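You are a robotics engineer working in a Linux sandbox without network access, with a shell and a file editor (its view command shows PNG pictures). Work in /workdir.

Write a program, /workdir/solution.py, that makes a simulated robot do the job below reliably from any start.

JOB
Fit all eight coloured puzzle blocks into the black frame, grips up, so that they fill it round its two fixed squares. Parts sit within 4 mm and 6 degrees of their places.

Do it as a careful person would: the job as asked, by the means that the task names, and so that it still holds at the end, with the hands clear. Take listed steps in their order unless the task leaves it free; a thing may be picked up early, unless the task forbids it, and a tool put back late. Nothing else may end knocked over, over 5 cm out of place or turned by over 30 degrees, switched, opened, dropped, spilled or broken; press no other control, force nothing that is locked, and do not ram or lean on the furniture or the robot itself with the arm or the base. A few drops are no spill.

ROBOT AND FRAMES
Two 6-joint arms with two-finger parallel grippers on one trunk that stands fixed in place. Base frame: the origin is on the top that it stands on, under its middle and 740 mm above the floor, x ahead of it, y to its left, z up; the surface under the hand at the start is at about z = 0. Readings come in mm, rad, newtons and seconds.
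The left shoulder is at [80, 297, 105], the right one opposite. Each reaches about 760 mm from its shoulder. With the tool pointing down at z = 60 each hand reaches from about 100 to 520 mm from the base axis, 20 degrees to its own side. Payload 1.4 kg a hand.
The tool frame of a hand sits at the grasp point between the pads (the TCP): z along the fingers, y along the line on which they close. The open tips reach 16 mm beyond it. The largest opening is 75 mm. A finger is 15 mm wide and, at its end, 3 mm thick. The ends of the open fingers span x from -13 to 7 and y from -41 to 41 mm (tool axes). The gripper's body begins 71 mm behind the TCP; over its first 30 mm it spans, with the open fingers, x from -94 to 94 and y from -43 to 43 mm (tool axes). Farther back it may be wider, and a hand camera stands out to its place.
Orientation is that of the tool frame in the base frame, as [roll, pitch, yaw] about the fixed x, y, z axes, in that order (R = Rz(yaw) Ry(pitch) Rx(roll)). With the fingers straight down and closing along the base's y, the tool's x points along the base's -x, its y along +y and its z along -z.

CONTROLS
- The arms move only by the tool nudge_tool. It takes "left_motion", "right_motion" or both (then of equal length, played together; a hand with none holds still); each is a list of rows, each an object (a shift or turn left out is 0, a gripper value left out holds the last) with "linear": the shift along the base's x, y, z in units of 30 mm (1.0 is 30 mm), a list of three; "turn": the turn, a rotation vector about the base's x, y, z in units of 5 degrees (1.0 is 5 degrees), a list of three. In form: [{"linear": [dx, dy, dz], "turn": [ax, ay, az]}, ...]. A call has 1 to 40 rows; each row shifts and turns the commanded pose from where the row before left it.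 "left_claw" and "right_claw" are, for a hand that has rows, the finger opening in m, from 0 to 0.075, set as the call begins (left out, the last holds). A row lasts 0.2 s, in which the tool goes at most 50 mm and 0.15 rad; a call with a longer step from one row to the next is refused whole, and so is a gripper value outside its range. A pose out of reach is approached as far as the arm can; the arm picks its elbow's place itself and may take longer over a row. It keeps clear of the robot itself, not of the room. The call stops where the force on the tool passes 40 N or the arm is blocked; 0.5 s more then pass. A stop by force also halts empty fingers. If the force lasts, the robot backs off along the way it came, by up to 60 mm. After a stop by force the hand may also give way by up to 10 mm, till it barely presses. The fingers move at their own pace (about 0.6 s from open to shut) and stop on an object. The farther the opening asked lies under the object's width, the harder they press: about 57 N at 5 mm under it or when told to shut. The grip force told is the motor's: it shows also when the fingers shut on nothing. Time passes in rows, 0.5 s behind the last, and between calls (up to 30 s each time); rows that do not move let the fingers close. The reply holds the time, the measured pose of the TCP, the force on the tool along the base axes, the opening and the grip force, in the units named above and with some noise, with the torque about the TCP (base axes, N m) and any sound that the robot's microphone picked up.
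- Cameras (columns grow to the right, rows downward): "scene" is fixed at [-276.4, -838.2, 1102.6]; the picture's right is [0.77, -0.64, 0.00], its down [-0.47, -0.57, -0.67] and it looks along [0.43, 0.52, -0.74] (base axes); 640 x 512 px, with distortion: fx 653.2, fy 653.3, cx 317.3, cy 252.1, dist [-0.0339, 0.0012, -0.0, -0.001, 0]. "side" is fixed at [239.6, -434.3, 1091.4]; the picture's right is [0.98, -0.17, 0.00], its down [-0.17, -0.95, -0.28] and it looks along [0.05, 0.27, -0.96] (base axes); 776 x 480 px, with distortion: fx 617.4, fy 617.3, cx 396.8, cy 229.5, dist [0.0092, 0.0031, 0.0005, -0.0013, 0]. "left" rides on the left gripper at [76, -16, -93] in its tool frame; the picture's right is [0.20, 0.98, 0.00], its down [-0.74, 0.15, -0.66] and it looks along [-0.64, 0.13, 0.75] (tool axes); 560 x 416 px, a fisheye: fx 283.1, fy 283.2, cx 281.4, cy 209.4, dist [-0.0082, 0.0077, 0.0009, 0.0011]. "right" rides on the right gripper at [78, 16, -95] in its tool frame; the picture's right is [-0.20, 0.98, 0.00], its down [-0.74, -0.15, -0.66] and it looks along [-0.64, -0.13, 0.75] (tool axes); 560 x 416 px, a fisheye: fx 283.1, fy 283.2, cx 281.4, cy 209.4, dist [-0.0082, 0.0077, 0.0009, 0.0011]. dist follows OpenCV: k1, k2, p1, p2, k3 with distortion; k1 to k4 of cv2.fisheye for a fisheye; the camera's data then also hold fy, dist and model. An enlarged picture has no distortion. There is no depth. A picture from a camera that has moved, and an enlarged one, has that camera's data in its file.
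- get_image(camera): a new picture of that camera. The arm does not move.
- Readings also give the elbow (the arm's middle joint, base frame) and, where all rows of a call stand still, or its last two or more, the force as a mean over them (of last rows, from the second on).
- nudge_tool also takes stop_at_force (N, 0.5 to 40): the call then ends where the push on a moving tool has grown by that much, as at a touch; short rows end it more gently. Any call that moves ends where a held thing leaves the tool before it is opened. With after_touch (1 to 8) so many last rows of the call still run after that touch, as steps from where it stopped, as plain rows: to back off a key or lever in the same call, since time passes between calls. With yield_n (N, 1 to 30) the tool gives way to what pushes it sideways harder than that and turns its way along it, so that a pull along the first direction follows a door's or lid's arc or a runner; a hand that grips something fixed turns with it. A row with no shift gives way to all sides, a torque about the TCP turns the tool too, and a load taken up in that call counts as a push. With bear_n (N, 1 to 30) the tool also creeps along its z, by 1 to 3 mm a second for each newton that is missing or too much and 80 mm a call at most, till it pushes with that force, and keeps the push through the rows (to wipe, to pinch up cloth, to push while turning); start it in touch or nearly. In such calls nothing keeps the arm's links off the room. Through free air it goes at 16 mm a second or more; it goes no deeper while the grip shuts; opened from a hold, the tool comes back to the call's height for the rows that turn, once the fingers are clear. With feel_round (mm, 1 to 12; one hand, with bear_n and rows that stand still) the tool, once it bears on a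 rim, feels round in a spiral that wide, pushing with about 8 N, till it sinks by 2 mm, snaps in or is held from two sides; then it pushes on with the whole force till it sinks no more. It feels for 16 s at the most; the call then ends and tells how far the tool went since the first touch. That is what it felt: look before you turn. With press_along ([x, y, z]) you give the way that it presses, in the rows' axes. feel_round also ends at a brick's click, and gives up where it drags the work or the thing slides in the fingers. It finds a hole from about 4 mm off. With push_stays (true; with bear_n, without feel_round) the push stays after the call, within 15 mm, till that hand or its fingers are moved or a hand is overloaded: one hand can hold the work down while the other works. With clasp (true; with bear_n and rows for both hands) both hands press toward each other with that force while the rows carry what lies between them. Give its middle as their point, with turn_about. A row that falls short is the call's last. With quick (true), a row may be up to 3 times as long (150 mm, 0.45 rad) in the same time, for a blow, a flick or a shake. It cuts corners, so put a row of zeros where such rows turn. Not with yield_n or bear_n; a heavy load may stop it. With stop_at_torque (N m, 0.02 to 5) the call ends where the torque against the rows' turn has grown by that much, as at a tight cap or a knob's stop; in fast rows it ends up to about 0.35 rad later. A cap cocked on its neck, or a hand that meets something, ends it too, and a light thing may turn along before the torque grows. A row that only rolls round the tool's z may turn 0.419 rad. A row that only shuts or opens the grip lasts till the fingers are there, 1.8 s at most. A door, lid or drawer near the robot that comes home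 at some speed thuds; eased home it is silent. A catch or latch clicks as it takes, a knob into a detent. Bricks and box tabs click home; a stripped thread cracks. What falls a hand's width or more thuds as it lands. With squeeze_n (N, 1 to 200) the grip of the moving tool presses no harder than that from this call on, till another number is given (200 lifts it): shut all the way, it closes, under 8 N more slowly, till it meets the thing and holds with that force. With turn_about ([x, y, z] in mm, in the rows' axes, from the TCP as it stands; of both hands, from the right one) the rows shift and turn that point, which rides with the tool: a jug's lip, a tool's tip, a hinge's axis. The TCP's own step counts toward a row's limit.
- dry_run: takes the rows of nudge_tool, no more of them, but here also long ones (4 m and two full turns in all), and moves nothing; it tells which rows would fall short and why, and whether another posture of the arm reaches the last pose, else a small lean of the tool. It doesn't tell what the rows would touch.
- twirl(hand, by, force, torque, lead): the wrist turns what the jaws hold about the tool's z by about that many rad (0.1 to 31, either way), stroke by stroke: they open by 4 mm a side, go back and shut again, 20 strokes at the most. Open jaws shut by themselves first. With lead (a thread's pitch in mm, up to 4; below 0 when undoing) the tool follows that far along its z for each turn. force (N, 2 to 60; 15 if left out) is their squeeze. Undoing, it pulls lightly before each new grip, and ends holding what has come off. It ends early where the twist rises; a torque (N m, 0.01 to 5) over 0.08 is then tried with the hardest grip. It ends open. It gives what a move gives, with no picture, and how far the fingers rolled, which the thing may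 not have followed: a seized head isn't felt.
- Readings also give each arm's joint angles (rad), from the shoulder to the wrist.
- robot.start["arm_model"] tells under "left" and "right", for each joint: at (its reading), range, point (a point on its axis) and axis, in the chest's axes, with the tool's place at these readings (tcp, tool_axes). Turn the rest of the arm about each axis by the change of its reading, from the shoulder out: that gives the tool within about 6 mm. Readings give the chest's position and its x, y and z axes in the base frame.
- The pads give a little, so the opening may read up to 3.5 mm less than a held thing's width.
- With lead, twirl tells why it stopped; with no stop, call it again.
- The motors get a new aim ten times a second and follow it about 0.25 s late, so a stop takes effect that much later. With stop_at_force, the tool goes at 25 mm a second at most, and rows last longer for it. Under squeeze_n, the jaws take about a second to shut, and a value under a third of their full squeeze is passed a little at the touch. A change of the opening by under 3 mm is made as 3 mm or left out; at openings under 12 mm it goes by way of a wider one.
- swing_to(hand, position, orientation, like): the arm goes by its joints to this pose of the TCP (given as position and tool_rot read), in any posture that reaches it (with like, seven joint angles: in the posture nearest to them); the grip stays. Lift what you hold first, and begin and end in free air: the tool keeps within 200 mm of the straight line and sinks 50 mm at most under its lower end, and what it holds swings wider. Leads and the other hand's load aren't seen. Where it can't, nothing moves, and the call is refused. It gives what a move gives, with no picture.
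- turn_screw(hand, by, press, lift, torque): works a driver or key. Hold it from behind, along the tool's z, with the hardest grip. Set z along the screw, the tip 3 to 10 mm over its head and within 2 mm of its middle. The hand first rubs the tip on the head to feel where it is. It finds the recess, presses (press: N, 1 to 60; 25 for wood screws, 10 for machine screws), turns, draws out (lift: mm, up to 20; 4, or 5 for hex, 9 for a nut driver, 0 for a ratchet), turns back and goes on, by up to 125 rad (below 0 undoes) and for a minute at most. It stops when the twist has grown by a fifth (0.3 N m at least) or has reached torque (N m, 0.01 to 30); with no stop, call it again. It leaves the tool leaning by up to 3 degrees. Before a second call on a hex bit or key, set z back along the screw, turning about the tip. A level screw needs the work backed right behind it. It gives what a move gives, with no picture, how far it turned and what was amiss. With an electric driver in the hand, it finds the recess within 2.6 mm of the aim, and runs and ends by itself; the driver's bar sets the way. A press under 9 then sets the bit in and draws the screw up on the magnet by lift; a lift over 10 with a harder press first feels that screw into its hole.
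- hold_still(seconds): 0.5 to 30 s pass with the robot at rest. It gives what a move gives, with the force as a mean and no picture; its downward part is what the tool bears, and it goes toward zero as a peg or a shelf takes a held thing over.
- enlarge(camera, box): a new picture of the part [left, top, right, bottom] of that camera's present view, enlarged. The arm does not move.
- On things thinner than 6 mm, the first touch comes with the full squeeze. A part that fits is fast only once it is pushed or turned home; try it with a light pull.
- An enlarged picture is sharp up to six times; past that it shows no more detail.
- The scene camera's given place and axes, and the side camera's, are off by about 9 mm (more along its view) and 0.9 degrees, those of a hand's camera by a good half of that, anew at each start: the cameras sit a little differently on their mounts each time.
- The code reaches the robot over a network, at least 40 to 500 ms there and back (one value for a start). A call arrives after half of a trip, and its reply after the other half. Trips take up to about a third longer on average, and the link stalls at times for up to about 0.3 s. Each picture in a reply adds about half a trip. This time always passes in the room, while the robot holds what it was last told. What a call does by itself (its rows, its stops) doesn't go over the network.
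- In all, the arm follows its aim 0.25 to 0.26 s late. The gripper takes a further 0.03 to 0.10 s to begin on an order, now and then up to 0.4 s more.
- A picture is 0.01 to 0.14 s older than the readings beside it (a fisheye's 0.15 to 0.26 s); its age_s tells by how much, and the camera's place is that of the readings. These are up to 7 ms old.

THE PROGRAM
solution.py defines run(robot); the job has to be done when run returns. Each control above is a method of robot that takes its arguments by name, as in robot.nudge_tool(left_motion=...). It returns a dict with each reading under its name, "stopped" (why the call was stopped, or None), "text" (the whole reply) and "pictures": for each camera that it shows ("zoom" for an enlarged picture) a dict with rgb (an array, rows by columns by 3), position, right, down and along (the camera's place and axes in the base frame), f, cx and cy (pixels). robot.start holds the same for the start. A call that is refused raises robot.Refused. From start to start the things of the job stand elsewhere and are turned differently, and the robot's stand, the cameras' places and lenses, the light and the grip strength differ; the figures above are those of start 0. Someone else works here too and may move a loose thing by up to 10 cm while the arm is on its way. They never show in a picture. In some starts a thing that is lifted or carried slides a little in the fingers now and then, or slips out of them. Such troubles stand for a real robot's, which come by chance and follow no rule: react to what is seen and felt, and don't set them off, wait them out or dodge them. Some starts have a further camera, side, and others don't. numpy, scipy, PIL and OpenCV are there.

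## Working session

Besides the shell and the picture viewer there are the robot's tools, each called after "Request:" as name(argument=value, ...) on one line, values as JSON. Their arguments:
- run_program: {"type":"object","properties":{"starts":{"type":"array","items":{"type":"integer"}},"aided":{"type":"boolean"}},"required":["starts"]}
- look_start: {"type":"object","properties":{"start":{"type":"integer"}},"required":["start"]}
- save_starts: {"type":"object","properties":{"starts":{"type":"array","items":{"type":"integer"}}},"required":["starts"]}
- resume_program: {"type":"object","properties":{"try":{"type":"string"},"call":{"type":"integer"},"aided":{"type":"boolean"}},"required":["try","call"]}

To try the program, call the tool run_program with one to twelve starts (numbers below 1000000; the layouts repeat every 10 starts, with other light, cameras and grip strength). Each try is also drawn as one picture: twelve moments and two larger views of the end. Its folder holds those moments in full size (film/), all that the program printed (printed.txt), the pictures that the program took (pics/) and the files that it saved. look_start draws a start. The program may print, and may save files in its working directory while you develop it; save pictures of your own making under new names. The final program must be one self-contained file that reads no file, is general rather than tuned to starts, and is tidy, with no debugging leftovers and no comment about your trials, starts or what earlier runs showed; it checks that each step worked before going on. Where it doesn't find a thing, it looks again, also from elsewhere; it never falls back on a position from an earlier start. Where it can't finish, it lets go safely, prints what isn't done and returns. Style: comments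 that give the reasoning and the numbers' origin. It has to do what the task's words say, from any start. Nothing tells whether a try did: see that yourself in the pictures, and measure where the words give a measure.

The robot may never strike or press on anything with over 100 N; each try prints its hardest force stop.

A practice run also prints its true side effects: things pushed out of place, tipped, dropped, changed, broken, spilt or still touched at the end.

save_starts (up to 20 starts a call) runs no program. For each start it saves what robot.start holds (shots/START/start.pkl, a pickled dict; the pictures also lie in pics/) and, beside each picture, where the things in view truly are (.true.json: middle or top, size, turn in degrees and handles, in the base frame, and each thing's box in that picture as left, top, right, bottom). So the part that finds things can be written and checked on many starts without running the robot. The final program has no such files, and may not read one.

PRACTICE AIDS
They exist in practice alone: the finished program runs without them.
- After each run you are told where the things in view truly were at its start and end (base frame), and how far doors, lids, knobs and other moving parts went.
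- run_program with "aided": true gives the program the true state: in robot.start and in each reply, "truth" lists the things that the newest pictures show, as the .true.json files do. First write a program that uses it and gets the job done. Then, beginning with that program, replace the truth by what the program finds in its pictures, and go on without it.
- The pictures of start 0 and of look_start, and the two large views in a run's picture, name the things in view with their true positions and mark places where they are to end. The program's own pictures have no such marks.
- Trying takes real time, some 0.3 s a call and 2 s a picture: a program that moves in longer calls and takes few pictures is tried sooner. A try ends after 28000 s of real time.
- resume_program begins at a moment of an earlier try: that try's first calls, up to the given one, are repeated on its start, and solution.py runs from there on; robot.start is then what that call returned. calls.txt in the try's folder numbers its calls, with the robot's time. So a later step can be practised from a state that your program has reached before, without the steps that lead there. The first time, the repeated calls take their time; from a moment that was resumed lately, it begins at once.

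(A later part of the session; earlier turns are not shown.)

```bash
cd /workdir; ls; wc -l src/*.py; cat build.sh; cat src/d_arm.py
```

```text
M15.pkl
build.sh
debug.py
dev.py
ds.py
e3.py
e4.py
e5.py
e6.py
e7.py
exp1.py
explore.py
final_v1.py
fr.py
fr2.py
inject.py
judge.py
kf.py
kin.py
near.py
pics
probe.py
puz.py
runs
shots
solution.py
src
src_v1
src_v2
src_v3
src_v4
src_v5
src_v6
start0
t1.pkl
t1.py
t10.py
t11.py
t12.py
t13.py
t14.py
t15.py
t16.py
t17.py
t18.py
t19.py
t2.py
t20.py
t21.py
t22.py
t23.py
t24.py
t25.py
t26.py
t27.pkl
t27.py
t28.py
t29.py
t3.py
t30.pkl
t30.py
t31.py
t32.pkl
t32.py
t33.py
t34.py
t35.py
t4.py
t5.py
t6.py
t7.py
t8.py
t9.py
tmp_a.png
tools.py
view
vis0.py
  207 src/a_geom.py
  258 src/b_view.py
   96 src/c_find.py
  252 src/d_arm.py
   84 src/e_eye.py
   85 src/f_plan.py
  543 src/g_job.py
 1525 total
cd /workdir
case "$1" in
 final) cat src/[a-y]_*.py | grep -v '^ *note(\|^ *self.report(' > solution.py;;
 inject) cat src/[a-y]_*.py debug.py inject.py > solution.py;;
 *) cat src/[a-y]_*.py debug.py > solution.py;;
esac
python3 -c "import solution"


# ---------------------------------------------------------------- the arm
# The joints, from 0 to 5: base, shoulder, elbow, and the wrist's pitch, yaw and roll.
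ELBOW = 0.45  # the elbow is straight at 0.24, and near there the robot no longer follows the rows
# How far each joint trails its aim, measured by turning it slowly to and fro. At the tool that is up to 10 mm.
FRICTION = np.array([5.5, 24, 16, 15, 12, 14.5]) / 1000
LOOKOUT = 150  # the hand's height for looking round, with the fingertips well above what lies on the table
# The trunk stands 300 mm from the arm's base, at a bearing of 1.7. By the robot's dry runs, the hand at that height
# is clear of it up to the bearing BESIDE, and passes between base and trunk at the radius DRAWN_IN.
BESIDE, BEHIND, DRAWN_IN = 1.35, 1.65, 150


def pointing(place, heading, lean):
    """A tool pose with the fingers down, leaning toward the heading; the camera trails them."""
    return pose(place, heading * UP) @ pose(turn=(0, np.pi - lean, 0))


class Kinematics:
    """The six turning joints of one arm, from robot.start["arm_model"]."""

    def __init__(self, start, side):
        model, chest = start["arm_model"][side], np.array(start["chest position"])
        self.used = [i for i, (low, high) in enumerate(model["range"]) if high > low]
        self.zero = np.array(model["at"])[self.used]
        self.low, self.high = np.array(model["range"])[self.used].T
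        self.low[2] = ELBOW
        self.points = np.array(model["point"])[self.used] + chest
        self.axes = unit(np.array(model["axis"])[self.used])
        self.tool = pose(np.array(model["tcp"]) + chest)
        self.tool[:3, :3] = Rotation.from_matrix(np.array(model["tool_axes"]).T).as_matrix()

    def chain(self, joints):
        """The tool's pose, and each joint's point and axis."""
        T, points, axes = np.eye(4), np.zeros((6, 3)), np.zeros((6, 3))
        for i, angle in enumerate(joints - self.zero):
            points[i], axes[i] = T[:3, :3] @ self.points[i] + T[:3, 3], T[:3, :3] @ self.axes[i]
            step = pose(turn=self.axes[i] * angle)
            step[:3, 3] = self.points[i] - step[:3, :3] @ self.points[i]
            T = T @ step
        return T @ self.tool, points, axes

    def forward(self, joints):
        return self.chain(joints)[0]

    def solve(self, goal, joints, margin=0.0):
        """Joint angles for a pose, starting from the given ones, and the miss that is left.

        A damped Newton iteration, in which a turn counts as the shift it gives 200 mm away."""
        lever, last = np.array([1, 1, 1, 200, 200, 200]), np.inf
        low, high = self.low + margin, self.high - margin
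        for _ in range(40):
            T, points, axes = self.chain(joints)
            miss = lever * np.r_[goal[:3, 3] - T[:3, 3], cv2.Rodrigues(goal[:3, :3] @ T[:3, :3].T)[0].ravel()]
            size = np.linalg.norm(miss)
            if size < 0.005 or abs(last - size) < 0.002 * size:
                break
            J = np.r_[np.cross(axes, T[:3, 3] - points).T, axes.T] * lever[:, None]
            for _ in range(2):
                step = np.linalg.solve(J.T @ J + 20 * np.eye(6), J.T @ miss)
                J[:, np.where(step < 0, joints <= low, joints >= high)] = 0  # do without a joint at its end
            joints = np.clip(joints + step / max(1, np.abs(step).max() / 0.5), low, high)
            last = size
        return joints, size

    def posture(self, goal):
        """Joint angles for a pose with some travel to spare in every joint, or None."""
        seed = np.array([self.bearing(goal[:3, 3]), 0.5, 1.3, 1.3, np.pi / 2, 0.0])  # elbow up, fingers down
        joints, miss = self.solve(goal, seed, margin=0.07)
        return joints if miss < 0.5 else None

    def fine_turns(self, goal, point, joints):
        """The turns of shoulder and wrist that give a point of the tool its place at a pose, and the tool its yaw."""
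        turns, chosen = np.zeros(6), [1, 3, 4, 5]
        for _ in range(3):
            T, points, axes = self.chain(joints + turns)
            J = np.r_[np.cross(axes, moved(T, point) - points).T, axes.T[2:]]
            miss = np.r_[moved(goal, point) - moved(T, point), turn_of(goal @ inverse(T))[2]]
            turns[chosen] += np.linalg.lstsq(J[:, chosen], miss, rcond=None)[0]
        return turns

    def bearing(self, point):
        """With the radius and the height, a point's place round the axis of the arm's base."""
        return np.arctan2(*(point - self.points[0])[1::-1])

    def radius(self, point):
        return np.hypot(*(point - self.points[0])[:2])

    def at(self, radius, bearing, z):
        return np.array([*(self.points[0, :2] + radius * np.array([np.cos(bearing), np.sin(bearing)])), z])

    def tipped(self, tool, height):
        """The pose to which the shoulder joint alone lifts the tool by about that height."""
        bearing = self.bearing(tool[:3, 3])
        pivot = self.at(self.radius(self.points[1]), bearing, self.points[1, 2])
        turn = np.array([np.sin(bearing), -np.cos(bearing), 0]) * height / np.hypot(*(tool[:3, 3] - pivot)[:2])
        return pose(pivot, turn) @ pose(-pivot) @ tool

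    def raised(self, tool, height):
        """A pose that much higher: straight up near the base; far out the reach would not last for that."""
        return pose(height * UP) @ tool if self.radius(tool[:3, 3]) < 340 else self.tipped(tool, height)


def row(shift, turn):
    """A row as the robot takes it, in units of 30 mm and 5 degrees."""
    return {"linear": (shift / 30).tolist(), "turn": (np.degrees(turn) / 5).tolist()}


class Stopped(Exception):
    """The robot ended a move early."""


class Arm:
    """Moves one arm by its joints. Friction leaves each joint short of its aim, so the aims lead by as much."""

    def __init__(self, robot, side):
        self.robot, self.side = robot, side
        self.model = Kinematics(robot.start, side)
        self.read(robot.start)
        self.aim = self.joints  # the commanded posture, which no reading tells

    def read(self, reply):
        side = self.side
        self.tool = pose(reply[side + "_position"])
        self.tool[:3, :3] = Rotation.from_euler("xyz", reply[side + "_tool_rot"]).as_matrix()
        # The pose is told more finely than the joint angles are.
        self.angles = list(reply[side + "_joint angles"])
        self.joints = self.model.solve(self.tool, np.array(self.angles)[self.model.used])[0]
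        self.opening = reply[side + "_grip_width"]

    def friction(self, joints):
        """How far the joints trail in a posture: more, the farther shoulder and wrist hold their weight out."""
        tool = self.model.forward(joints)
        lever = self.model.radius(moved(tool, -70 * UP))
        return FRICTION * [1, 0.1 + lever / 465, 1, 1 + 0.6 * np.hypot(*tool[:2, 2]), 1, 1]

    def anchor(self):
        """Rows only shift the commanded pose; a swing to where the tool stands sets it outright."""
        aim = self.joints
        with contextlib.suppress(self.robot.Refused):
            self.read(self.robot.swing_to(hand=self.side, position=self.tool[:3, 3].tolist(), like=self.angles,
                                          orientation=Rotation.from_matrix(self.tool[:3, :3]).as_euler("xyz").tolist()))
            self.aim = aim

    def steps(self, aims):
        """The shifts and turns that take the commanded pose from one joint aim to the next."""
        poses = [self.model.forward(joints) for joints in (self.aim, *aims)]
        return [(b[:3, 3] - a[:3, 3], turn_of(b @ inverse(a))) for a, b in zip(poses, poses[1:])]

    def play(self, aims, opening=None):
        """Runs through joint aims, a row each, or several where one would be too long."""
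        rows = []
        for shift, turn in self.steps(aims):
            # The robot takes 50 mm and 0.15 rad a row, and 40 rows a call.
            count = int(max(np.linalg.norm(shift) / 45, np.linalg.norm(turn) / 0.14)) + 1
            rows += [row(shift / count, turn / count)] * count
        claw = {} if opening is None else {self.side + "_claw": opening / 1000}
        for first in range(0, len(rows), 40):
            reply = self.robot.nudge_tool(**{self.side + "_motion": rows[first:first + 40]}, **claw)
            self.read(reply)
            if reply["stopped"]:
                self.aim = self.joints
                raise Stopped(reply["stopped"])
        self.aim = aims[-1]
        if "leant on" in reply["text"]:
            raise Stopped("the arm has touched something")

    def follow(self, path, opening=None, lead=None):
        """Takes the joints themselves along a path of postures and leaves them at rest."""
        path = np.array(path)
        way = np.sign(np.diff(path, axis=0, prepend=[self.joints])) * (np.abs(path - self.joints).max(0) > 0.001)
        leads = way * ([self.friction(joints) for joints in path] if lead is None else lead)
        aims = np.clip(path + leads, self.model.low, self.model.high)
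        # The slack is taken up first, so that all joints set off together, and given back last, so that none creeps.
        self.play([self.joints + 0.7 * leads[0], *aims, aims[-1], aims[-1], path[-1]], opening)

    def line(self, first, goal, pace):
        """Postures from one to a pose, about `pace` mm apart; the tool swings round the base and eases in and out."""
        model = self.model
        last = model.posture(goal)
        last = model.solve(goal, first, margin=0.05)[0] if last is None else last
        places = [model.forward(joints)[:3, 3] for joints in (first, last)]
        ends = [(model.radius(place), model.bearing(place), place[2]) for place in places]
        length = max(np.linalg.norm(places[1] - places[0]), 250 * np.abs(last - first).max())
        path = []
        for share in (1 - np.cos(np.linspace(0, np.pi, int(1.2 * length / pace) + 4)[1:-1])) / 2:
            joints = first + share * (last - first)
            between = model.forward(joints)
            between[:3, 3] = model.at(*np.average(ends, 0, [1 - share, share]))
            fitted, miss = model.solve(between, joints, margin=0.03)
            path.append(fitted if miss < 1 else joints)
        return path + [last]

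    def way(self, goals, pace):
        """Postures through some poses. To get behind the trunk or back, the hand draws in and rises."""
        ends = np.array([self.model.bearing(tool[:3, 3]) for tool in (self.tool, goals[0])])
        if ends.max() > BEHIND and ends.min() < (BESIDE + BEHIND) / 2:
            goals = [pointing(self.model.at(DRAWN_IN, b, LOOKOUT), b, 0.1) for b in np.maximum(ends, BESIDE)] + goals
        path = [self.joints]
        for goal in goals:
            path += self.line(path[-1], goal, pace)
        return path[1:]

    def is_clear(self, goals):
        """Whether the way through some poses is clear of the arm's base and the trunk. Near them, the robot is asked."""
        place = goals[-1][:3, 3]
        if self.model.radius(place) > 250 and self.model.bearing(place) < BESIDE - 0.25:
            return True
        path = self.way(goals, pace=80)
        rows = [row(*step) for step in self.steps(path[::-(len(path) // 40 + 1)][::-1])]
        text = self.robot.dry_run(**{self.side + "_motion": rows})["text"]
        note("      dry", self.model.radius(place), np.degrees(self.model.bearing(place)), path[-1], len(rows), text[:150])
        return "robot's body" not in text

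    def go(self, goal, opening=None, pace=25):
        """A move through free air. Where it falls short by more than friction explains, the aim is set anew."""
        self.follow(self.way([goal], pace), opening)
        note("      go", (self.aim - self.joints) * 1000, six(inverse(goal) @ self.tool) * [1, 1, 1, 57, 57, 57])
        short = np.abs(self.aim - self.joints).max()
        if short > 0.025:
            self.anchor()
        if short > 0.3:
            raise Stopped("something is in the arm's way")

    def inch(self, goal, point, lower=True):
        """Works a point of the tool to its place at a nearby pose, 4 mm at a time. Tells whether it got there.

        Base and elbow stick the worst, so they rest. The wrist sets place and yaw, and the shoulder the
        height; without `lower` the wrist only makes ready for that. A joint that falls short is led
        farther the next time, up to a push of about 5 N."""
        friction, lever = self.friction(self.joints), self.model.radius(self.tool[:3, 3])
        # A turn is not made that is worth under 1 mm in height, or 0.3 mm across.
        lead, least = 0.8 * friction, [1, 1.0 / lever if lower else 1, 1, 0.0015, 0.0018, 0.004]
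        for _ in range(12):
            turns = self.model.fine_turns(goal, point, self.joints)
            turns *= np.abs(turns) > least
            note("      inch", turns * 1000, lead * 1000)
            if not turns.any():
                return True
            turns /= max(1, abs(turns[1]) * lever / 4, np.abs(turns).max() / 0.03)
            target = self.joints + turns
            self.follow(np.linspace(self.joints, target, 3 + int(np.abs(turns).max() / 0.008))[1:], lead=lead)
            short = np.sign(turns) * (target - self.joints)
            blocked = (lead >= friction + 0.012) & (short > 0.7 * np.abs(turns))
            if blocked[1] or (blocked.any() and not turns[1]):
                break
            lead = np.clip(lead + 1.2 * short, 0.5 * friction, friction + 0.012)
        return False

    def grip(self, opening):
        """Moves the fingers while the joints rest, for a second: they take 0.6 s, and may begin 0.4 s late."""
        self.play([self.joints] * 5, opening)
```

```bash
cd /workdir; cat src/g_job.py
```

```text
# ---------------------------------------------------------------- the job
WIDE, AJAR = 75, 32  # the fingers' opening to look between them, and to pass over a grip with 10 mm a side
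EMPTY, TOO_WIDE = 8, 18.3  # a grip reads 9 to 17.8 between the pads, flat or by its corners; a block's body is 19.2
HOVER, POISED = 35, 7  # the hand's heights over a hold: well clear of the grip, and with the tips beside its top
CARRY = 52  # over the board: a carried block's underside clears the grips in the frame by 18 mm
GATE = THICK - 2  # over the frame's floor: here a sinking block's chamfers have passed those round its hole
SEATED = 3.0  # no corner of a seated block is farther from its place; that is within the job's 4 mm and 6 degrees
# How far a pose may be off along and about its axes. The readings' error changes with the posture, so it is
# the length of the move since the last look that counts.
FAR = [8, 8, 8, 0.03, 0.03, 0.03]  # after a long move of the arm
NEAR = [3, 3, 3, 0.007, 0.007, 0.01]  # after a short one
GRIPPED = [2, 2, 2, 0.01, 0.01, 0.02]  # after the fingers have shut on it, or let it go
STEADY = [0.3, 0.3, 0.3, 0.003, 0.003, 0.003]  # while they hold it
SLID = [6, 6, 6, 0.2, 0.2, 0.2]  # after it has slid in them
RESTING = [0.3, 0.3, 0.02, 0.0005, 0.0005, 0.008]  # while it lies in the frame, where others may nudge it


class Setback(Exception):
    """A step did not work; the block has to be looked for afresh."""


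class Job:
    """All poses in the base frame are as the arm's readings place them, so they hold only near where they were seen."""

    def __init__(self, robot):
        self.robot = robot
        self.arm, self.idle = Arm(robot, "right"), Arm(robot, "left")
        self.model = self.arm.model
        self.eye = Eye(robot, self.arm)
        self.site = self.puzzle = None  # the frame's pose and its layout
        self.table = self.model.at(280, 0.3, 0), 500  # the middle and radius of what the arm can reach of the table
        self.loose, self.placed = {}, {}  # blocks' poses: in the base frame, and in the frame's
        self.held = None  # the held block's pose in the tool's frame
        self.missed = {name: [] for name in BLOCKS}  # the tool's poses with which a block was not taken
        self.tries = dict.fromkeys(BLOCKS, 0)
        self.doubt = False  # whether the placed blocks have to be looked over
        self.troubles = Setback, Stopped, robot.Refused

    # ------------------------------------------------------------ looking
    def viewpoint(self, point, turn=0.0):
        """A pose from which the camera sees a point beyond or between the fingertips."""
        radius, bearing = self.model.radius(point), min(self.model.bearing(point), BESIDE)  # the lens is wide
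        # The farther the point, the more the hand has to stay back and lean out.
        for lean, back in ((0, 0), (10, 20), (20, 45), (30, 70), (35, 100), (40, 140), (40, 220), (40, 300)):
            place = self.model.at(max(radius - back, DRAWN_IN), bearing, LOOKOUT)
            goal = pointing(place, bearing + turn, np.radians(lean))
            if self.strain(goal) < 0.4:
                return goal
        raise Setback("it is out of reach")

    def rounds(self):
        """Poses from which the hand's camera sees all that the arm can reach."""
        for radius, bearings in ((330, (15, -20, 50, -55)), (170, (-20, 30, 70))):
            for bearing in np.radians(bearings):
                yield pointing(self.model.at(radius, bearing, LOOKOUT + 20), bearing, 0.2)

    def travel(self, goal):
        self.arm.go(goal, WIDE if self.held is None else None)

    def overviews(self):
        yield View(self.robot.get_image(camera="scene")["pictures"]["scene"])
        for goal in self.rounds():
            self.travel(goal)
            yield self.eye.look()

    def hints(self, solid, last):
        """Places to look for a part: where it was last seen, then what one overview after another suggests."""
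        if last is not None:
            yield last
        for view in self.overviews():
            body = search(view, solid, *self.table)
            if body and body.score > 0.5 and self.model.radius(body.at[:3, 3]) < 780:
                yield body.at

    def notice(self, view, centre, radius):
        """Notes where a picture plainly shows loose blocks."""
        for name, solid in BLOCKS.items():
            body = None if name in self.placed else search(view, solid, centre, radius)
            if body and body.score > 0.7:
                self.loose[name] = body.at

    def close_look(self, solid, at, spread, twists=(0,)):
        """Fits a part, known to a few mm, in an enlarged picture. Returns its pose, or None."""
        starts = [at @ pose(turn=twist * UP) for twist in twists]
        view = self.eye.look([moved(start, solid.corners) for start in starts], margin=10 + 2 * spread[0])
        fits = [fit(view, solid, start, spread, distance) for start in starts for distance in (0, 2 * spread[0])]
        if max(body.support for body in fits) < 0.7:
            fits.append(fit(view, solid, at, SLID, 15))
        body = max(fits, key=lambda body: body.support)
        note("close", view, [body], None)
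        return body.at if body.support > 0.5 and body.seen > 20 else None

    def inspections(self, solid, last):
        """Goes to look at each place where a part may be, from several sides, and gives the poses it finds."""
        for hint in self.hints(solid, last):
            for turn in (0, 0.8, -0.8):
                self.travel(self.viewpoint(hint[:3, 3], turn))
                view = self.eye.look()
                self.notice(view, hint[:3, 3], 300)
                body = search(view, solid, hint[:3, 3], 200)  # someone may have moved it by 100 mm
                note("inspect %.2f" % (body.score if body else 0), view, [body] if body else [], None)
                if body and body.score > 0.5:
                    hint = body.at
                    at = self.close_look(solid, hint, FAR)
                    if at is not None:
                        yield at
                elif turn:
                    break

    def prepare(self):
        """Lifts both hands clear of what lies on the table, and finds where the hand's camera sits."""
        if self.idle.tool[2, 3] < LOOKOUT:
            self.idle.go(pose((LOOKOUT + 20 - self.idle.tool[2, 3]) * UP) @ self.idle.tool, pace=8)
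        for goal in [pose((LOOKOUT - self.arm.tool[2, 3]) * UP) @ self.arm.tool, *self.rounds()]:
            self.arm.go(goal, 50)  # at this opening both tips fit in one sharp picture
            self.arm.grip(50)
            if self.eye.calibrate():
                self.notice(View(self.robot.start["pictures"]["scene"]), *self.table)
                return
        raise Setback("the hand's camera does not show the fingertips")

    def find_frame(self):
        """Finds the frame; the first time also its two fixed squares, and so where each block belongs."""
        bare = frame_solid([])
        grid = list(itertools.product(range(COLUMNS), range(ROWS)))
        tops = np.c_[cell_centre(grid), np.full(len(grid), RIM)]
        for at in self.inspections(bare, self.site):
            if self.puzzle:  # without its squares it looks the same from either end
                self.site = at @ pose(turn=np.pi * UP * (at[:3, 0] @ self.site[:3, 0] < 0))
                return
            view = self.eye.look(moved(at, bare.corners))
            pixels = view.project(moved(inverse(view.pose) @ at, tops))
            dark = sample(cv2.blur(view.likeness("frame"), (9, 9)), pixels[None])[0] * view.shows(pixels)
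            first, second, third = np.argsort(-dark)[:3]
            fixed = [grid[first], grid[second]]
            cover = dark[second] > dark[third] + 0.25 and exact_cover(set(grid) - set(fixed), list(SHAPES))
            note("squares", fixed, np.sort(dark)[-4:])
            if cover:
                self.site, self.puzzle = at, Puzzle(fixed, cover)
                return
        if not self.puzzle:  # later on, blocks may hide it; the board's stops hold it where it was
            raise Setback("the frame with its two fixed squares is not to be seen")

    def find(self, name):
        for at in self.inspections(BLOCKS[name], self.loose.get(name)):
            self.loose[name] = at
            return at
        self.loose.pop(name, None)
        raise Setback("it is not to be seen")

    # ------------------------------------------------------------ choosing a hold
    def strain(self, tool):
        """How awkward a pose is: near the end of a joint, stretched, or cramped. Infinite out of reach."""
        # The robot keeps the camera about 90 mm from the axis of the arm's base, which is 100 mm high.
        camera = (tool @ self.eye.mount)[:3, 3]
        room = np.hypot(self.model.radius(camera), max(camera[2] - 100, 0))
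        joints = self.model.posture(tool) if room > 95 else None
        if joints is None:
            return np.inf
        # The wrist touches the trunk 60 mm from the base frame's axis.
        cramped = [(115 - room) / 40, (100 - np.hypot(*self.model.chain(joints)[1][4, :2])) / 40]
        # Within these bounds the roll, the elbow and the pitch have travel left for any correction.
        return np.maximum([abs(joints[5]) - 1.6, 0.95 - joints[2], 2 * (joints[3] - 1.35), *cramped], 0).sum()

    def misgiving(self, name, tool):
        """Counts the tries with much the same pose of the tool in which a block was not taken."""
        apart = [six(inverse(tool) @ other) * [1, 1, 1, 100, 100, 100] for other in self.missed[name]]
        return sum(np.linalg.norm(step) < 30 for step in apart)

    def from_frame(self, points):
        """The least distance, seen from above, from some points to the frame."""
        out = np.abs(moved(inverse(self.site), points)[:, :2]) - self.puzzle.solid.boxes.max((0, 1))[:2]
        return np.linalg.norm(np.maximum(out, 0), axis=1).min()

    def clearance(self, name, points):
        """The same to the frame and to other blocks."""
        points = np.reshape(points, (-1, 3))
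        least = self.from_frame(points)
        for other, at in self.loose.items():
            if other != name:
                cells = moved(at, cell_points(other))
                least = min(least, np.linalg.norm(points[:, None, :2] - cells[:, :2], axis=2).min() - 0.7 * CELL)
        return least

    def camera_is_clear(self, name, block, hold):
        """A hand that leans far carries its camera low. The camera's case reaches 18 mm from its lens."""
        camera = (block @ hold @ self.eye.mount)[:3, 3]
        # A block that lies flat shows what is level better than the arm's readings do.
        level = block if tilt_of(block) < 0.12 else pose(block[:3, 3])
        beside_board = (np.abs(moved(inverse(self.site), block[:3, 3])[:2]) > BOARD).any()
        height = moved(inverse(level), camera)[2] - 18 - BOARD_Z * beside_board
        return height > TALL + 15 or (height > 4 and self.clearance(name, camera) > 35)

    def can_get_to(self, tool):
        return self.arm.is_clear([self.model.raised(tool, HOVER), tool])

    def direct_hold(self, name, block):
        """The best hold with which a block can be taken and then put in its place, or None."""
        place, best, cheapest = self.site @ self.puzzle.places[name], None, 1.5
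        middle = cell_points(name).mean(0) / CELL
        # The camera's view is already 41 degrees off the fingers; with more lean it would see the hole too flat.
        for lean, quarters in itertools.product(np.radians([0, 6, 12, 18]), range(4)):
            hold = hold_pose(quarters * np.pi / 2, lean)
            # The fingers hide what lies beyond them, so the block's bulk is best toward the camera.
            cost = 2 * lean - 0.2 * middle @ hold[:3, 0] + self.misgiving(name, block @ hold)
            for at in (block, place):
                cost += self.strain(at @ hold) if cost < cheapest else np.inf
            if cost < cheapest and self.camera_is_clear(name, block, hold) and self.can_get_to(block @ hold):
                best, cheapest = hold, cost
        return best

    def rough_hold(self, name, block):
        """The best hold with which a block can be taken at all, if need be by its grip's corners."""
        best, cheapest = None, np.inf
        twists = np.radians([0, -12, 12, -24, 24, -35, 35, 45])
        leans = np.radians([*range(0, 40, 4), *range(40, 70, 2), -8, -16, -24, -32])  # far out, each degree counts
        for twist, lean, quarters in itertools.product(twists, leans, range(4)):
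            hold, cost = hold_pose(quarters * np.pi / 2 + twist, lean), abs(lean) + abs(twist)
            if cost < cheapest and self.camera_is_clear(name, block, hold):
                cost += 2 * self.strain(block @ hold) + 0.5 * self.misgiving(name, block @ hold)
                if cost < cheapest and self.can_get_to(block @ hold):
                    best, cheapest = hold, cost
        if best is None:
            raise Setback("it is out of reach")
        note("rough", six(best) * [1, 1, 1, 57, 57, 57], np.degrees(np.pi - tilt_of(best)), self.model.posture(block @ best))
        return best

    def choose_hold(self, name, block):
        """A hold for the block, and whether it will do for putting it in its place."""
        hold = self.direct_hold(name, block)
        return (self.rough_hold(name, block), False) if hold is None else (hold, True)

    def free_spot(self, name):
        """The tool's pose for setting the held block down on the board, where a better hold can be had."""
        here = (self.arm.tool @ self.held)[:3, 3]
        (end, side), yaws = BOARD.astype(int) // 20 * 20 - [40, 60], np.radians(range(0, 360, 15))
        # A block that hangs too far askew is set down as if it hung straight; it then tips flat.
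        for hold in (inverse(self.held), hold_pose(yaw_of(inverse(self.held) @ pointing(0, 0, 0)), 0)):
            spots = []
            for x, y, yaw in itertools.product(range(-end, end + 1, 20), range(-side, side + 1, 20), yaws):
                at = self.site @ pose([x, y, BOARD_Z - FLOOR_Z], yaw * UP)
                # Wholly on the board, beside the frame, and where the fingers can point straight down.
                if abs(x) > 120 and 220 < self.model.radius(at[:3, 3]) < 440:
                    ahead = np.cos(yaw_of(at @ hold @ pointing(0, 0, 0)) - self.model.bearing(at[:3, 3]))
                    spots.append((np.linalg.norm(at[:3, 3] - here) - 60 * ahead, at))
            spots.sort(key=lambda spot: spot[0])
            for room, (_, at) in itertools.product((50, 35, 22), spots):
                if (self.clearance(name, moved(at, cell_points(name))) > room and self.camera_is_clear(name, at, hold)
                        and self.strain(at @ hold) < 0.1 and self.direct_hold(name, at) is not None):
                    return at @ hold
        raise Setback("there is no free spot to set it down")

    # ------------------------------------------------------------ taking and setting down
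< truncated lines 256-257 >
...s beside a block's grip, looking again after each move.

        Returns the block's pose, the hold, and whether that is a direct one."""
        arm, missed, spread, height, hold = self.arm, self.missed[name], FAR, HOVER, None
        for _ in range(6):
            if hold is None:
                hold, direct = self.choose_hold(name, block)
                missed.append(block @ hold)  # till the fingers have it
                note("BLOCK", name, six(block), direct, np.degrees(np.pi - tilt_of(hold)), self.model.posture(block @ hold))
            arm.go(self.model.raised(block @ hold, height), AJAR, pace=20 if spread is FAR else 6)
            block = self.close_look(BLOCKS[name], block, spread)
            if block is None:
                raise Setback("it is no longer where it was")
            self.loose[name], spread = block, NEAR
            off = np.abs(six(inverse(arm.tool) @ self.model.raised(block @ hold, height)))
            note("take", height, off * [1, 1, 1, 57, 57, 57])
            if height == POISED:
                if (off < [7, 5, 9, 0.06, 0.06, 0.06]).all():  # the wrist alone makes up for so much
                    return block, hold, direct
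            elif self.strain(block @ hold) > self.strain(missed[-1]) + 0.05:
                hold = None  # at the edge of the reach, a few mm more call for another hold
                missed.pop()
            elif (off < [15, 12, 20, 0.15, 0.15, 0.15]).all():
                arm.anchor()
                height = POISED
        raise Setback("the hand does not get over its grip")

    def take(self, name, block):
        """Takes a block by its grip and lifts it. Tells whether the hold is a direct one."""
        arm = self.arm
        block, hold, direct = self.close_in(name, block)
        arm.inch(block @ hold, PAD)
        note("at grip", six(inverse(block @ hold) @ arm.tool) * [1, 1, 1, 57, 57, 57])
        if np.linalg.norm(moved(arm.tool, PAD) - moved(block @ hold, PAD)) > 4:  # a third of the grip
            raise Setback("the fingers do not get to its grip")
        held = inverse(arm.tool) @ block
        arm.grip(0)
        note("gripped", arm.opening)
        if not EMPTY < arm.opening < TOO_WIDE:
            raise Setback("the fingers missed its grip")
        self.held = held
        self.missed[name].clear()
        arm.go(self.model.raised(arm.tool, CARRY), pace=10)
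        self.check_hold(name)
        return direct

    def check_hold(self, name):
        """Measures how the block sits in the fingers; they may have turned it square to themselves."""
        twist = (yaw_of(inverse(self.held) @ pointing(0, 0, 0)) + np.pi / 4) % (np.pi / 2) - np.pi / 4
        shares = np.linspace(0, 1, 1 + int(abs(twist) / 0.15))
        at = self.close_look(BLOCKS[name], self.arm.tool @ self.held, GRIPPED, twist * shares)
        if at is None or self.arm.opening < EMPTY:
            raise Setback("it is not as it should be in the fingers")
        note("held", six(inverse(self.held) @ inverse(self.arm.tool) @ at) * [1, 1, 1, 57, 57, 57])
        self.held = inverse(self.arm.tool) @ at

    def let_go(self, name):
        """Opens the fingers and lifts them off the grip."""
        self.loose[name] = self.arm.tool @ self.held
        self.held = None
        self.arm.grip(AJAR)
        self.arm.go(self.model.raised(self.arm.tool, 45), pace=10)

    def set_down(self, name):
        """Puts the held block on a free spot."""
        goal = self.free_spot(name)
        self.arm.go(self.model.raised(goal, CARRY))
        self.arm.go(self.model.tipped(goal, 25), pace=8)
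        self.touch_down()
        self.let_go(name)

    def touch_down(self):
        """Lowers the held block till the arm's readings show that it follows no more."""
        for _ in range(12):
            if not self.arm.inch(self.model.tipped(self.arm.tool, -20), PAD):
                return
        raise Setback("it found nothing to stand on")

    # ------------------------------------------------------------ fitting
    def sight(self, name=None, spread=NEAR, margin=22):
        """Fits the frame, the placed blocks and the held one in one picture of a block's place, or of all places.

        The camera's own error then drops out of how the held block stands to its hole. Returns the placed blocks."""
        arm = self.arm
        corners = moved(self.puzzle.places[name], BLOCKS[name].corners) if name else self.puzzle.solid.corners
        rim = np.array(list(itertools.product((-margin, margin), (-margin, margin), [0])))
        points = moved(self.site, corners.reshape(-1, 1, 3) + rim).reshape(-1, 3)
        fixed = [Body(self.puzzle.solid, np.eye(4)), *(Body(BLOCKS[other], at) for other, at in self.placed.items())]
        own = [] if self.held is None else [Body(BLOCKS[name], self.in_frame(), held=True)]
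        for body in own:
            points = np.r_[points, moved(self.site @ body.at, body.solid.corners).reshape(-1, 3)]
        view = self.eye.look(points, margin=4)
        coarse, fine = reaches_for(view, points.mean(0), 2 * spread[0])
        camera = refine(view, fixed + own, coarse, inverse(self.site) @ view.pose, spread, coarse=True)
        for body in fixed[1:] + own:
            body.spread = STEADY if body.held else GRIPPED if name in (None, body.solid.name) else RESTING
        camera = refine(view, fixed + own, fine, camera, NEAR)
        # A block can be drawn to its neighbours' edges; one that fits badly is tried again from where it was expected.
        strays = [body for body in fixed[1:] + own if body.support < 0.7]
        for body in strays:
            body.at, body.spread = body.expected, STEADY if body.held else RESTING
        if strays:
            camera = refine(view, fixed + own, fine[1:], camera, NEAR)
        note("sight", view, fixed + own, camera)
        if sum((body.support - 0.45) * body.seen for body in fixed) <= 0:  # a false fit meets under half of the edges
            raise Setback("the frame is not where it was expected")
        self.site = view.pose @ inverse(camera)
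        self.placed.update({body.solid.name: body.at for body in fixed[1:] if body.support > 0.6})
        for body in own:
            if body.support > 0.65:
                self.held = inverse(arm.tool) @ self.site @ body.at
            elif body.at[2, 3] > GATE:  # lower down, its neighbours hide too much of it
                self.check_hold(name)
        return {body.solid.name: body for body in fixed[1:]}

    def in_frame(self):
        """The held block's pose in the frame."""
        return inverse(self.site) @ self.arm.tool @ self.held

    def aim_at(self, name, height):
        """The tool's pose that holds the block over the middle of the room left for it, and the block's middle."""
        at = self.puzzle.shifted(name, self.puzzle.best_offset(name, self.placed), height)
        goal = self.site @ at @ inverse(self.held)
        in_reach = self.model.solve(goal, self.arm.joints, 0.04)[1] <= 2 or self.model.posture(goal) is not None
        if goal[2, 2] > -0.85 or not in_reach:  # leaning by over 30 degrees, the hand has no room between the grips
            raise Setback("it has turned too far in the fingers")
        return goal, moved(self.held, cell_points(name).mean(0))

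    def line_up(self, name):
        """Holds the block 3 mm over its hole, so that the shoulder joint alone will sink it through the chamfers.

        They take up what is left: the lower one is 1.3 mm high, and the frame's lead-in as wide."""
        arm, far = self.arm, True
        for _ in range(6):
            if far:
                # Sinking tips the block; it starts tipped back, to be level when it is two thirds in.
                arm.go(self.model.tipped(self.aim_at(name, 4)[0], TOP - 1), pace=6)
            else:
                arm.inch(*self.aim_at(name, GATE), lower=False)
            self.sight(name)
            turns = np.abs(self.model.fine_turns(*self.aim_at(name, GATE), arm.joints))
            self.report("gate %s" % (turns * 1000), name)
            if (turns[3:] < [0.0025, 0.003, 0.009]).all():  # half a millimetre at the block's ends
                return
            far = turns[3:5].max() > 0.03

    def sink(self, name):
        """Lowers the lined-up block to the frame's floor. Tells whether it got there."""
        self.arm.inch(*self.aim_at(name, GATE - 1))
        self.report("entered", name)
        if self.in_frame()[2, 3] < GATE + 1:
            self.arm.inch(*self.aim_at(name, -1))
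        self.sight(name)
        self.report("floor", name)
        return moved(self.in_frame(), cell_points(name).mean(0))[2] < 2.5  # caught on an edge, it is 10 mm up

    def fit_in(self, name):
        """Carries the held block over the grips, lowers it between them, sinks it, and leaves it there."""
        self.arm.go(self.model.raised(self.aim_at(name, 0)[0], CARRY - 5))
        self.sight(name, FAR, margin=45)
        self.arm.anchor()
        self.arm.go(self.model.raised(self.aim_at(name, 0)[0], TALL + 5), pace=6)
        self.sight(name, margin=30)
        for _ in range(5):
            self.line_up(name)
            if self.sink(name):
                break
        else:
            self.doubt = True  # a neighbour may be out of its place
            raise Setback("it does not go in")
        at = self.in_frame()
        self.let_go(name)
        self.count_in(name, at)
        self.check_seats(name)

    def distance_from_place(self, name, at):
        corners = BLOCKS[name].corners
        return np.abs(moved(at, corners) - moved(self.puzzle.places[name], corners)).max()

    def count_in(self, name, at):
        """Notes a block as placed. It lies flat on the floor, whatever its fit says."""
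        self.loose.pop(name, None)
        self.tries[name] = 0
        self.placed[name] = self.puzzle.shifted(name, self.puzzle.offset(name, at), 0)

    def is_seated(self, body):
        return body.support > 0.6 and self.distance_from_place(body.solid.name, body.at) < SEATED

    def check_seats(self, name=None, spread=NEAR):
        """Looks whether a block, or each one, sits in its place; one that does not counts as loose again."""
        bodies, amiss = self.sight(name, spread, margin=50 if name else 5), []
        for other in [name] if name else bodies:
            body = bodies[other]
            if not self.is_seated(body):
                note("doubt", other, body.support, body.at[2, 3], np.degrees(tilt_of(body.at)))
                body = self.sight(other)[other]  # in a closer picture, more of its edges stand apart
            note("seat", other, body.support, body.at[2, 3], np.degrees(tilt_of(body.at)), "|", *(f"{n[:3]} {self.puzzle.offset(n, T) * [1, 1, 57]}" for n, T in self.placed.items() if name or n == other))
            if self.is_seated(body):
                self.count_in(other, body.at)
            else:
                self.loose[other] = self.site @ self.placed.pop(other)
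                amiss.append(other)
        if amiss:
            raise Setback(f"not seen in its place: {', '.join(amiss)}")

    # ------------------------------------------------------------ the whole job
    def advance(self, name):
        """Takes a block to its place or, where one hold cannot do that, to a spot from which one can."""
        block = self.find(name)
        if self.distance_from_place(name, inverse(self.site) @ block) < 20:
            # Near its place it may be seated after all, which only the frame in the same picture can tell.
            self.sight(name, FAR, margin=45)
            if self.distance_from_place(name, inverse(self.site) @ block) < SEATED:
                return self.count_in(name, inverse(self.site) @ block)
        if self.take(name, block):
            self.fit_in(name)
        else:
            self.set_down(name)

    def back_off(self, name):
        """Lifts the hand clear after a setback. A block that is still in the fingers stays there."""
        arm = self.arm
        fallen = None if self.held is None else arm.tool @ self.held
        with contextlib.suppress(*self.troubles):
            arm.grip(0 if self.held is not None else max(arm.opening, AJAR))
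            arm.go(self.model.raised(arm.tool, np.clip(100 - arm.tool[2, 3], 0, CARRY)), pace=10)
            arm.anchor()
        if self.held is not None and arm.opening < EMPTY:
            self.held, self.loose[name] = None, pose([*fallen[:2, 3], BOARD_Z])
            self.tries[name] = 0  # it goes first, as it may lie on top of others

    def give_up(self, name):
        """Leaves no block in the fingers, and the hand clear."""
        with contextlib.suppress(*self.troubles):
            if self.held is not None:
                self.set_down(name)
        with contextlib.suppress(*self.troubles):
            if self.held is not None:
                self.touch_down()
                self.let_go(name)
        self.back_off(name)

    def next_block(self, last):
        """What lies on the frame goes first; then the nearest, to clear the way.

        A block gets three tries in a row, and that three times over."""
        def rank(name):
            place = self.loose[name][:3, 3] if name in self.loose else np.full(3, 1000)
            return self.tries[name] // 3, self.from_frame([place]) > 0, name != last, self.model.radius(place)
        waiting = [name for name in BLOCKS if name not in self.placed and self.tries[name] < 9]
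        return min(waiting, key=rank, default=None)

    def work(self):
        """Goes on till all blocks are seen seated, or till the tries or the setbacks are used up."""
        name, ready, unsure, setbacks = None, False, True, 0
        while setbacks < 30:
            try:
                if not ready:
                    self.prepare()
                    ready = True
                if self.held is not None:
                    self.set_down(name)
                if unsure:
                    self.find_frame()
                    unsure = False
                name = self.next_block(name)
                if name and not self.doubt:
                    self.tries[name] += 1
                    self.advance(name)
                    continue
                self.doubt = False
                self.travel(self.viewpoint(self.site[:3, 3], turn=(0, 0.5, -0.5)[setbacks % 3]))
                self.check_seats(spread=FAR)
                if not name:
                    break
            except self.troubles as trouble:
                print(f"Setback{f' with the {name} block' if name else ''}: {trouble}")
                self.back_off(name)
                unsure, setbacks = True, setbacks + 1
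        else:
            self.give_up(name)
        left = [other for other in BLOCKS if other not in self.placed]
        print(f"Not done: {', '.join(left)} not in the frame." if left else "All eight blocks are in the frame.")


def run(robot):
    Job(robot).work()
```

```bash
cd /workdir; sed -n 250,262p src/g_job.py; cat near.py; cat debug.py; cat probe.py; cat ds.py; ls runs | tail -20
```

```text
                if (self.clearance(name, moved(at, cell_points(name))) > room and self.camera_is_clear(name, at, hold)
                        and self.strain(at @ hold) < 0.1 and self.direct_hold(name, at) is not None):
                    return at @ hold
        raise Setback("there is no free spot to set it down")

    # ------------------------------------------------------------ taking and setting down
    def close_in(self, name, block):
        """Brings the fingertips beside a block's grip, looking again after each move.

        Returns the block's pose, the hold, and whether that is a direct one."""
        arm, missed, spread, height, hold = self.arm, self.missed[name], FAR, HOVER, None
        for _ in range(6):
            if hold is None:

# practice only: each block is first set down close to the base or the trunk
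_fit_in=Job.fit_in; MOVED={}; RNG=[]
def fit_in(self,name):
    if not RNG: RNG.append(np.random.default_rng(int(self.robot.start['pictures']['scene']['rgb'].sum())))
    if name in MOVED: return _fit_in(self,name)
    MOVED[name]=1; m=self.model; rng=RNG[0]
    zone=rng.integers(4)
    for _ in range(150):
        r,b=[(rng.uniform(115,160),rng.uniform(-30,85)),(rng.uniform(150,260),rng.uniform(72,92)),(rng.uniform(150,210),rng.uniform(92,125)),(rng.uniform(300,440),rng.uniform(76,92))][zone]
        b=np.radians(b); h=b+np.radians(rng.uniform(-90,90))
        at=pose(m.at(r,b,4))@hold_pose(h,0)@self.held; at=pose(at[:3,3],yaw_of(at)*UP)
        goal=at@inverse(self.held); c=moved(at,cell_points(name))
        if (np.abs(c[:,0]-60)<60).any() and (np.abs(c[:,1]+300)<125).any(): continue
        if np.hypot(*(c[:,:2]-[20,0]).T).min()<85: continue
        if self.clearance(name,c)<35 or self.strain(goal)>.3 or c[:,1].max()>120: continue
        if all([self.arm.is_clear([m.raised(goal,CARRY),goal])]): break
    else: return _fit_in(self,name)
    print('NEAR',name,round(r),round(np.degrees(b)),round(np.degrees(h-b)))
    self.arm.go(m.raised(goal,CARRY)); self.arm.go(m.raised(goal,CARRY)); self.arm.go(m.tipped(goal,15),pace=8)
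    self.touch_down(); self.let_go(name); self.tries[name]=0
Job.fit_in=fit_in


import pickle, traceback, os, time
np.set_printoptions(precision=2,suppress=True,linewidth=190)
LOG=[]; NV=[0]; NOTES=[]
import builtins
def print(*a,**k):
    if 'injected' in str(a[0]): return
    NOTES.append(' '.join(map(str,a))+f'')
    if str(a[0]).startswith(('Setback','Not done','All eight','STOPPED','SOUND','ANCHOR')): builtins.print(' '.join(map(str,a))[:200],f'#{len(LOG)} [{NV[0]}]')
def overlay(view,bodies,camera=None,z=1.0,gamma=.7):
    camera=view.pose if camera is None else camera
    im=cv2.resize((255*(view.rgb/255)**gamma).astype(np.uint8),None,fx=z,fy=z,interpolation=cv2.INTER_CUBIC)
    m=cv2.resize(view.masked,im.shape[1::-1],interpolation=cv2.INTER_NEAREST)
    cv2.drawContours(im,cv2.findContours(m,cv2.RETR_LIST,cv2.CHAIN_APPROX_NONE)[0],-1,(0,255,255),1)
    for b in bodies:
        i,px,n,rim=visible_edges(view,camera,b,bodies,0)
        for u,r in zip(px,rim): cv2.circle(im,tuple(int(round(x)) for x in (u+.5)*z-.5),1,(255,0,255) if r else (255,255,0),-1)
    return im
def note(*w):
    if len(w)>1 and isinstance(w[1],View):
        tag,v,B,cam=w; NV[0]+=1; os.makedirs('ov',exist_ok=True)
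        cv2.imwrite(f'ov/{NV[0]:03d}.jpg',overlay(v,B,cam)[...,::-1])
        d={k:x for k,x in v.__dict__.items() if k!='maps'}; d['rgb']=cv2.imencode('.png',v.rgb.astype(np.uint8))[1]; d['masked']=cv2.imencode('.png',v.masked)[1]
        pickle.dump((tag,d,[(b.solid.name,b.at,b.expected,b.held,b.seen,b.support*b.seen) for b in B],cam),open(f'ov/{NV[0]:03d}.pkl','wb'))
        print(f'   [{NV[0]}]',tag,' '.join(f'{b.solid.name[:3]} {b.support:.2f}/{b.seen}' for b in B))
    else: print(*[f'{x:.2f}' if isinstance(x,float) else x for x in w],f'#{len(LOG)}')
class Logged:
    def __init__(s,robot): s.r=robot; s.start=robot.start; s.Refused=robot.Refused; s.n=0
    def __getattr__(s,n):
        def f(**kw):
            r=getattr(s.r,n)(**kw); s.n+=1
            LOG.append((n,kw,{k:v for k,v in r.items() if k not in('pictures','text')}))
            if r.get('stopped'): print('STOPPED',s.n,r['stopped'])
            if 'sound' in r['text'].lower() or 'heard' in r['text'].lower(): print('SOUND',s.n,[l for l in r['text'].splitlines() if 'sound' in l.lower() or 'heard' in l.lower()])
            odd=[l[:250] for l in r['text'].splitlines() if not l.startswith(('left_','right','chest','t:','stopped'))]
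            if odd and n in('nudge_tool','swing_to'): print('TEXT',s.n,odd)
            return r
        return f
_run=run
def run(robot):
    try: _run(Logged(robot))
    except Exception: traceback.print_exc(file=__import__('sys').stdout)
    finally: pickle.dump(LOG,open('log.pkl','wb')); open('notes.txt','w').write('\n'.join(NOTES))

def report(self, word, name):
    at, target = self.in_frame(), self.puzzle.best_offset(name, self.placed)
    note(word, name, (self.puzzle.offset(name, at) - target) * [1, 1, 57], "z", moved(at, np.r_[np.mean(SHAPES[name], 0) * CELL, 0])[2], "tilt", np.degrees(tilt_of(at)),
         "target", target * [1, 1, 57], self.puzzle.room(name, self.puzzle.shifted(name, target, 0), self.placed))

Job.report=report

def room(self, name, at, placed):
    """The narrowest gap between a block and the frame or the placed blocks."""
    offsets = {other: np.zeros(3) for other in self.places}
    offsets.update({other: self.offset(other, T) for other, T in {**placed, name: at}.items()})
    counts = [own == name and (other is None or other in placed) for own, other, _, _ in self.joins]
    return self.gaps(offsets)[counts].min(initial=2 * GAP)

Puzzle.room=room

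def run(robot):
    arm=Arm(robot,'right'); m=arm.model; out=[]
    def rows(poses):
        P=[m.forward(arm.aim),*poses]
        return [row(b[:3,3]-a[:3,3],turn_of(b@inverse(a))) for a,b in zip(P,P[1:])]
    b=np.radians(40)
    arm.go(pointing(m.at(220,b,130),b,0)); arm.anchor()
    for z in (30,70,110,150):
        for head in (-80,-40,0,40,80):
            for r in (150,175,200,230,260,300,350,400):
                P=[pointing(m.at(r,np.radians(bb),z),np.radians(bb+head),0) for bb in range(40,145,5)]
                try: rep=robot.dry_run(right_motion=rows(P))
                except robot.Refused as e: rep={'text':'REFUSED '+str(e)}
                out.append((z,head,r,{k:v for k,v in rep.items() if k!='pictures'}))
    T=pose(m.at(139,np.radians(83),8))@hold_pose(np.radians(83+74),0)
    for kw in ({},{'right_claw':0.032},{'right_claw':0.0}):
        try: print(kw,robot.dry_run(right_motion=rows([pose(60*UP)@T,pose(30*UP)@T,T]),**kw))
        except robot.Refused as e: print(kw,e)
    arm.grip(32)
    print(robot.dry_run(right_motion=rows([pose(60*UP)@T,pose(30*UP)@T,T])))
    pickle.dump(out,open('probe.pkl','wb'))
from dev import *
import re
def ovf(f):
    tag,d,B,cam=pickle.load(open(f,'rb'))
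    v=View.__new__(View); v.__dict__.update(d); v.maps={}; v.rgb=cv2.imdecode(d['rgb'],-1).astype(np.float32); v.masked=cv2.imdecode(d['masked'],-1)
    return tag,v,B,cam
_fx={}
def solid_of(f,n):
    if n!='frame': return BLOCKS[n]
    d=f.split('/ov/')[0]
    if d not in _fx:
        m=re.findall(r'squares (\[.*?\])',open(d+('/notes.txt' if os.path.exists(d+'/notes.txt') else '/printed.txt')).read()); _fx[d]=frame_solid(eval(m[-1]) if m else [])
    return _fx[d]
def files(pat='runs/01[346]_start*'): return sorted(glob.glob(pat+'/ov/*.pkl'))
def short(f): return f[5:].replace('_start','/').replace('/ov/',':')[:-4]
025_start105
025_start106
025_start108
026_start5
027_start5
028_start105
028_start41
028_start43
028_start44
029_start5
030_start105
030_start41
030_start43
030_start44
031_start105
031_start70
031_start72
031_start76
031_start78
031_start79
```

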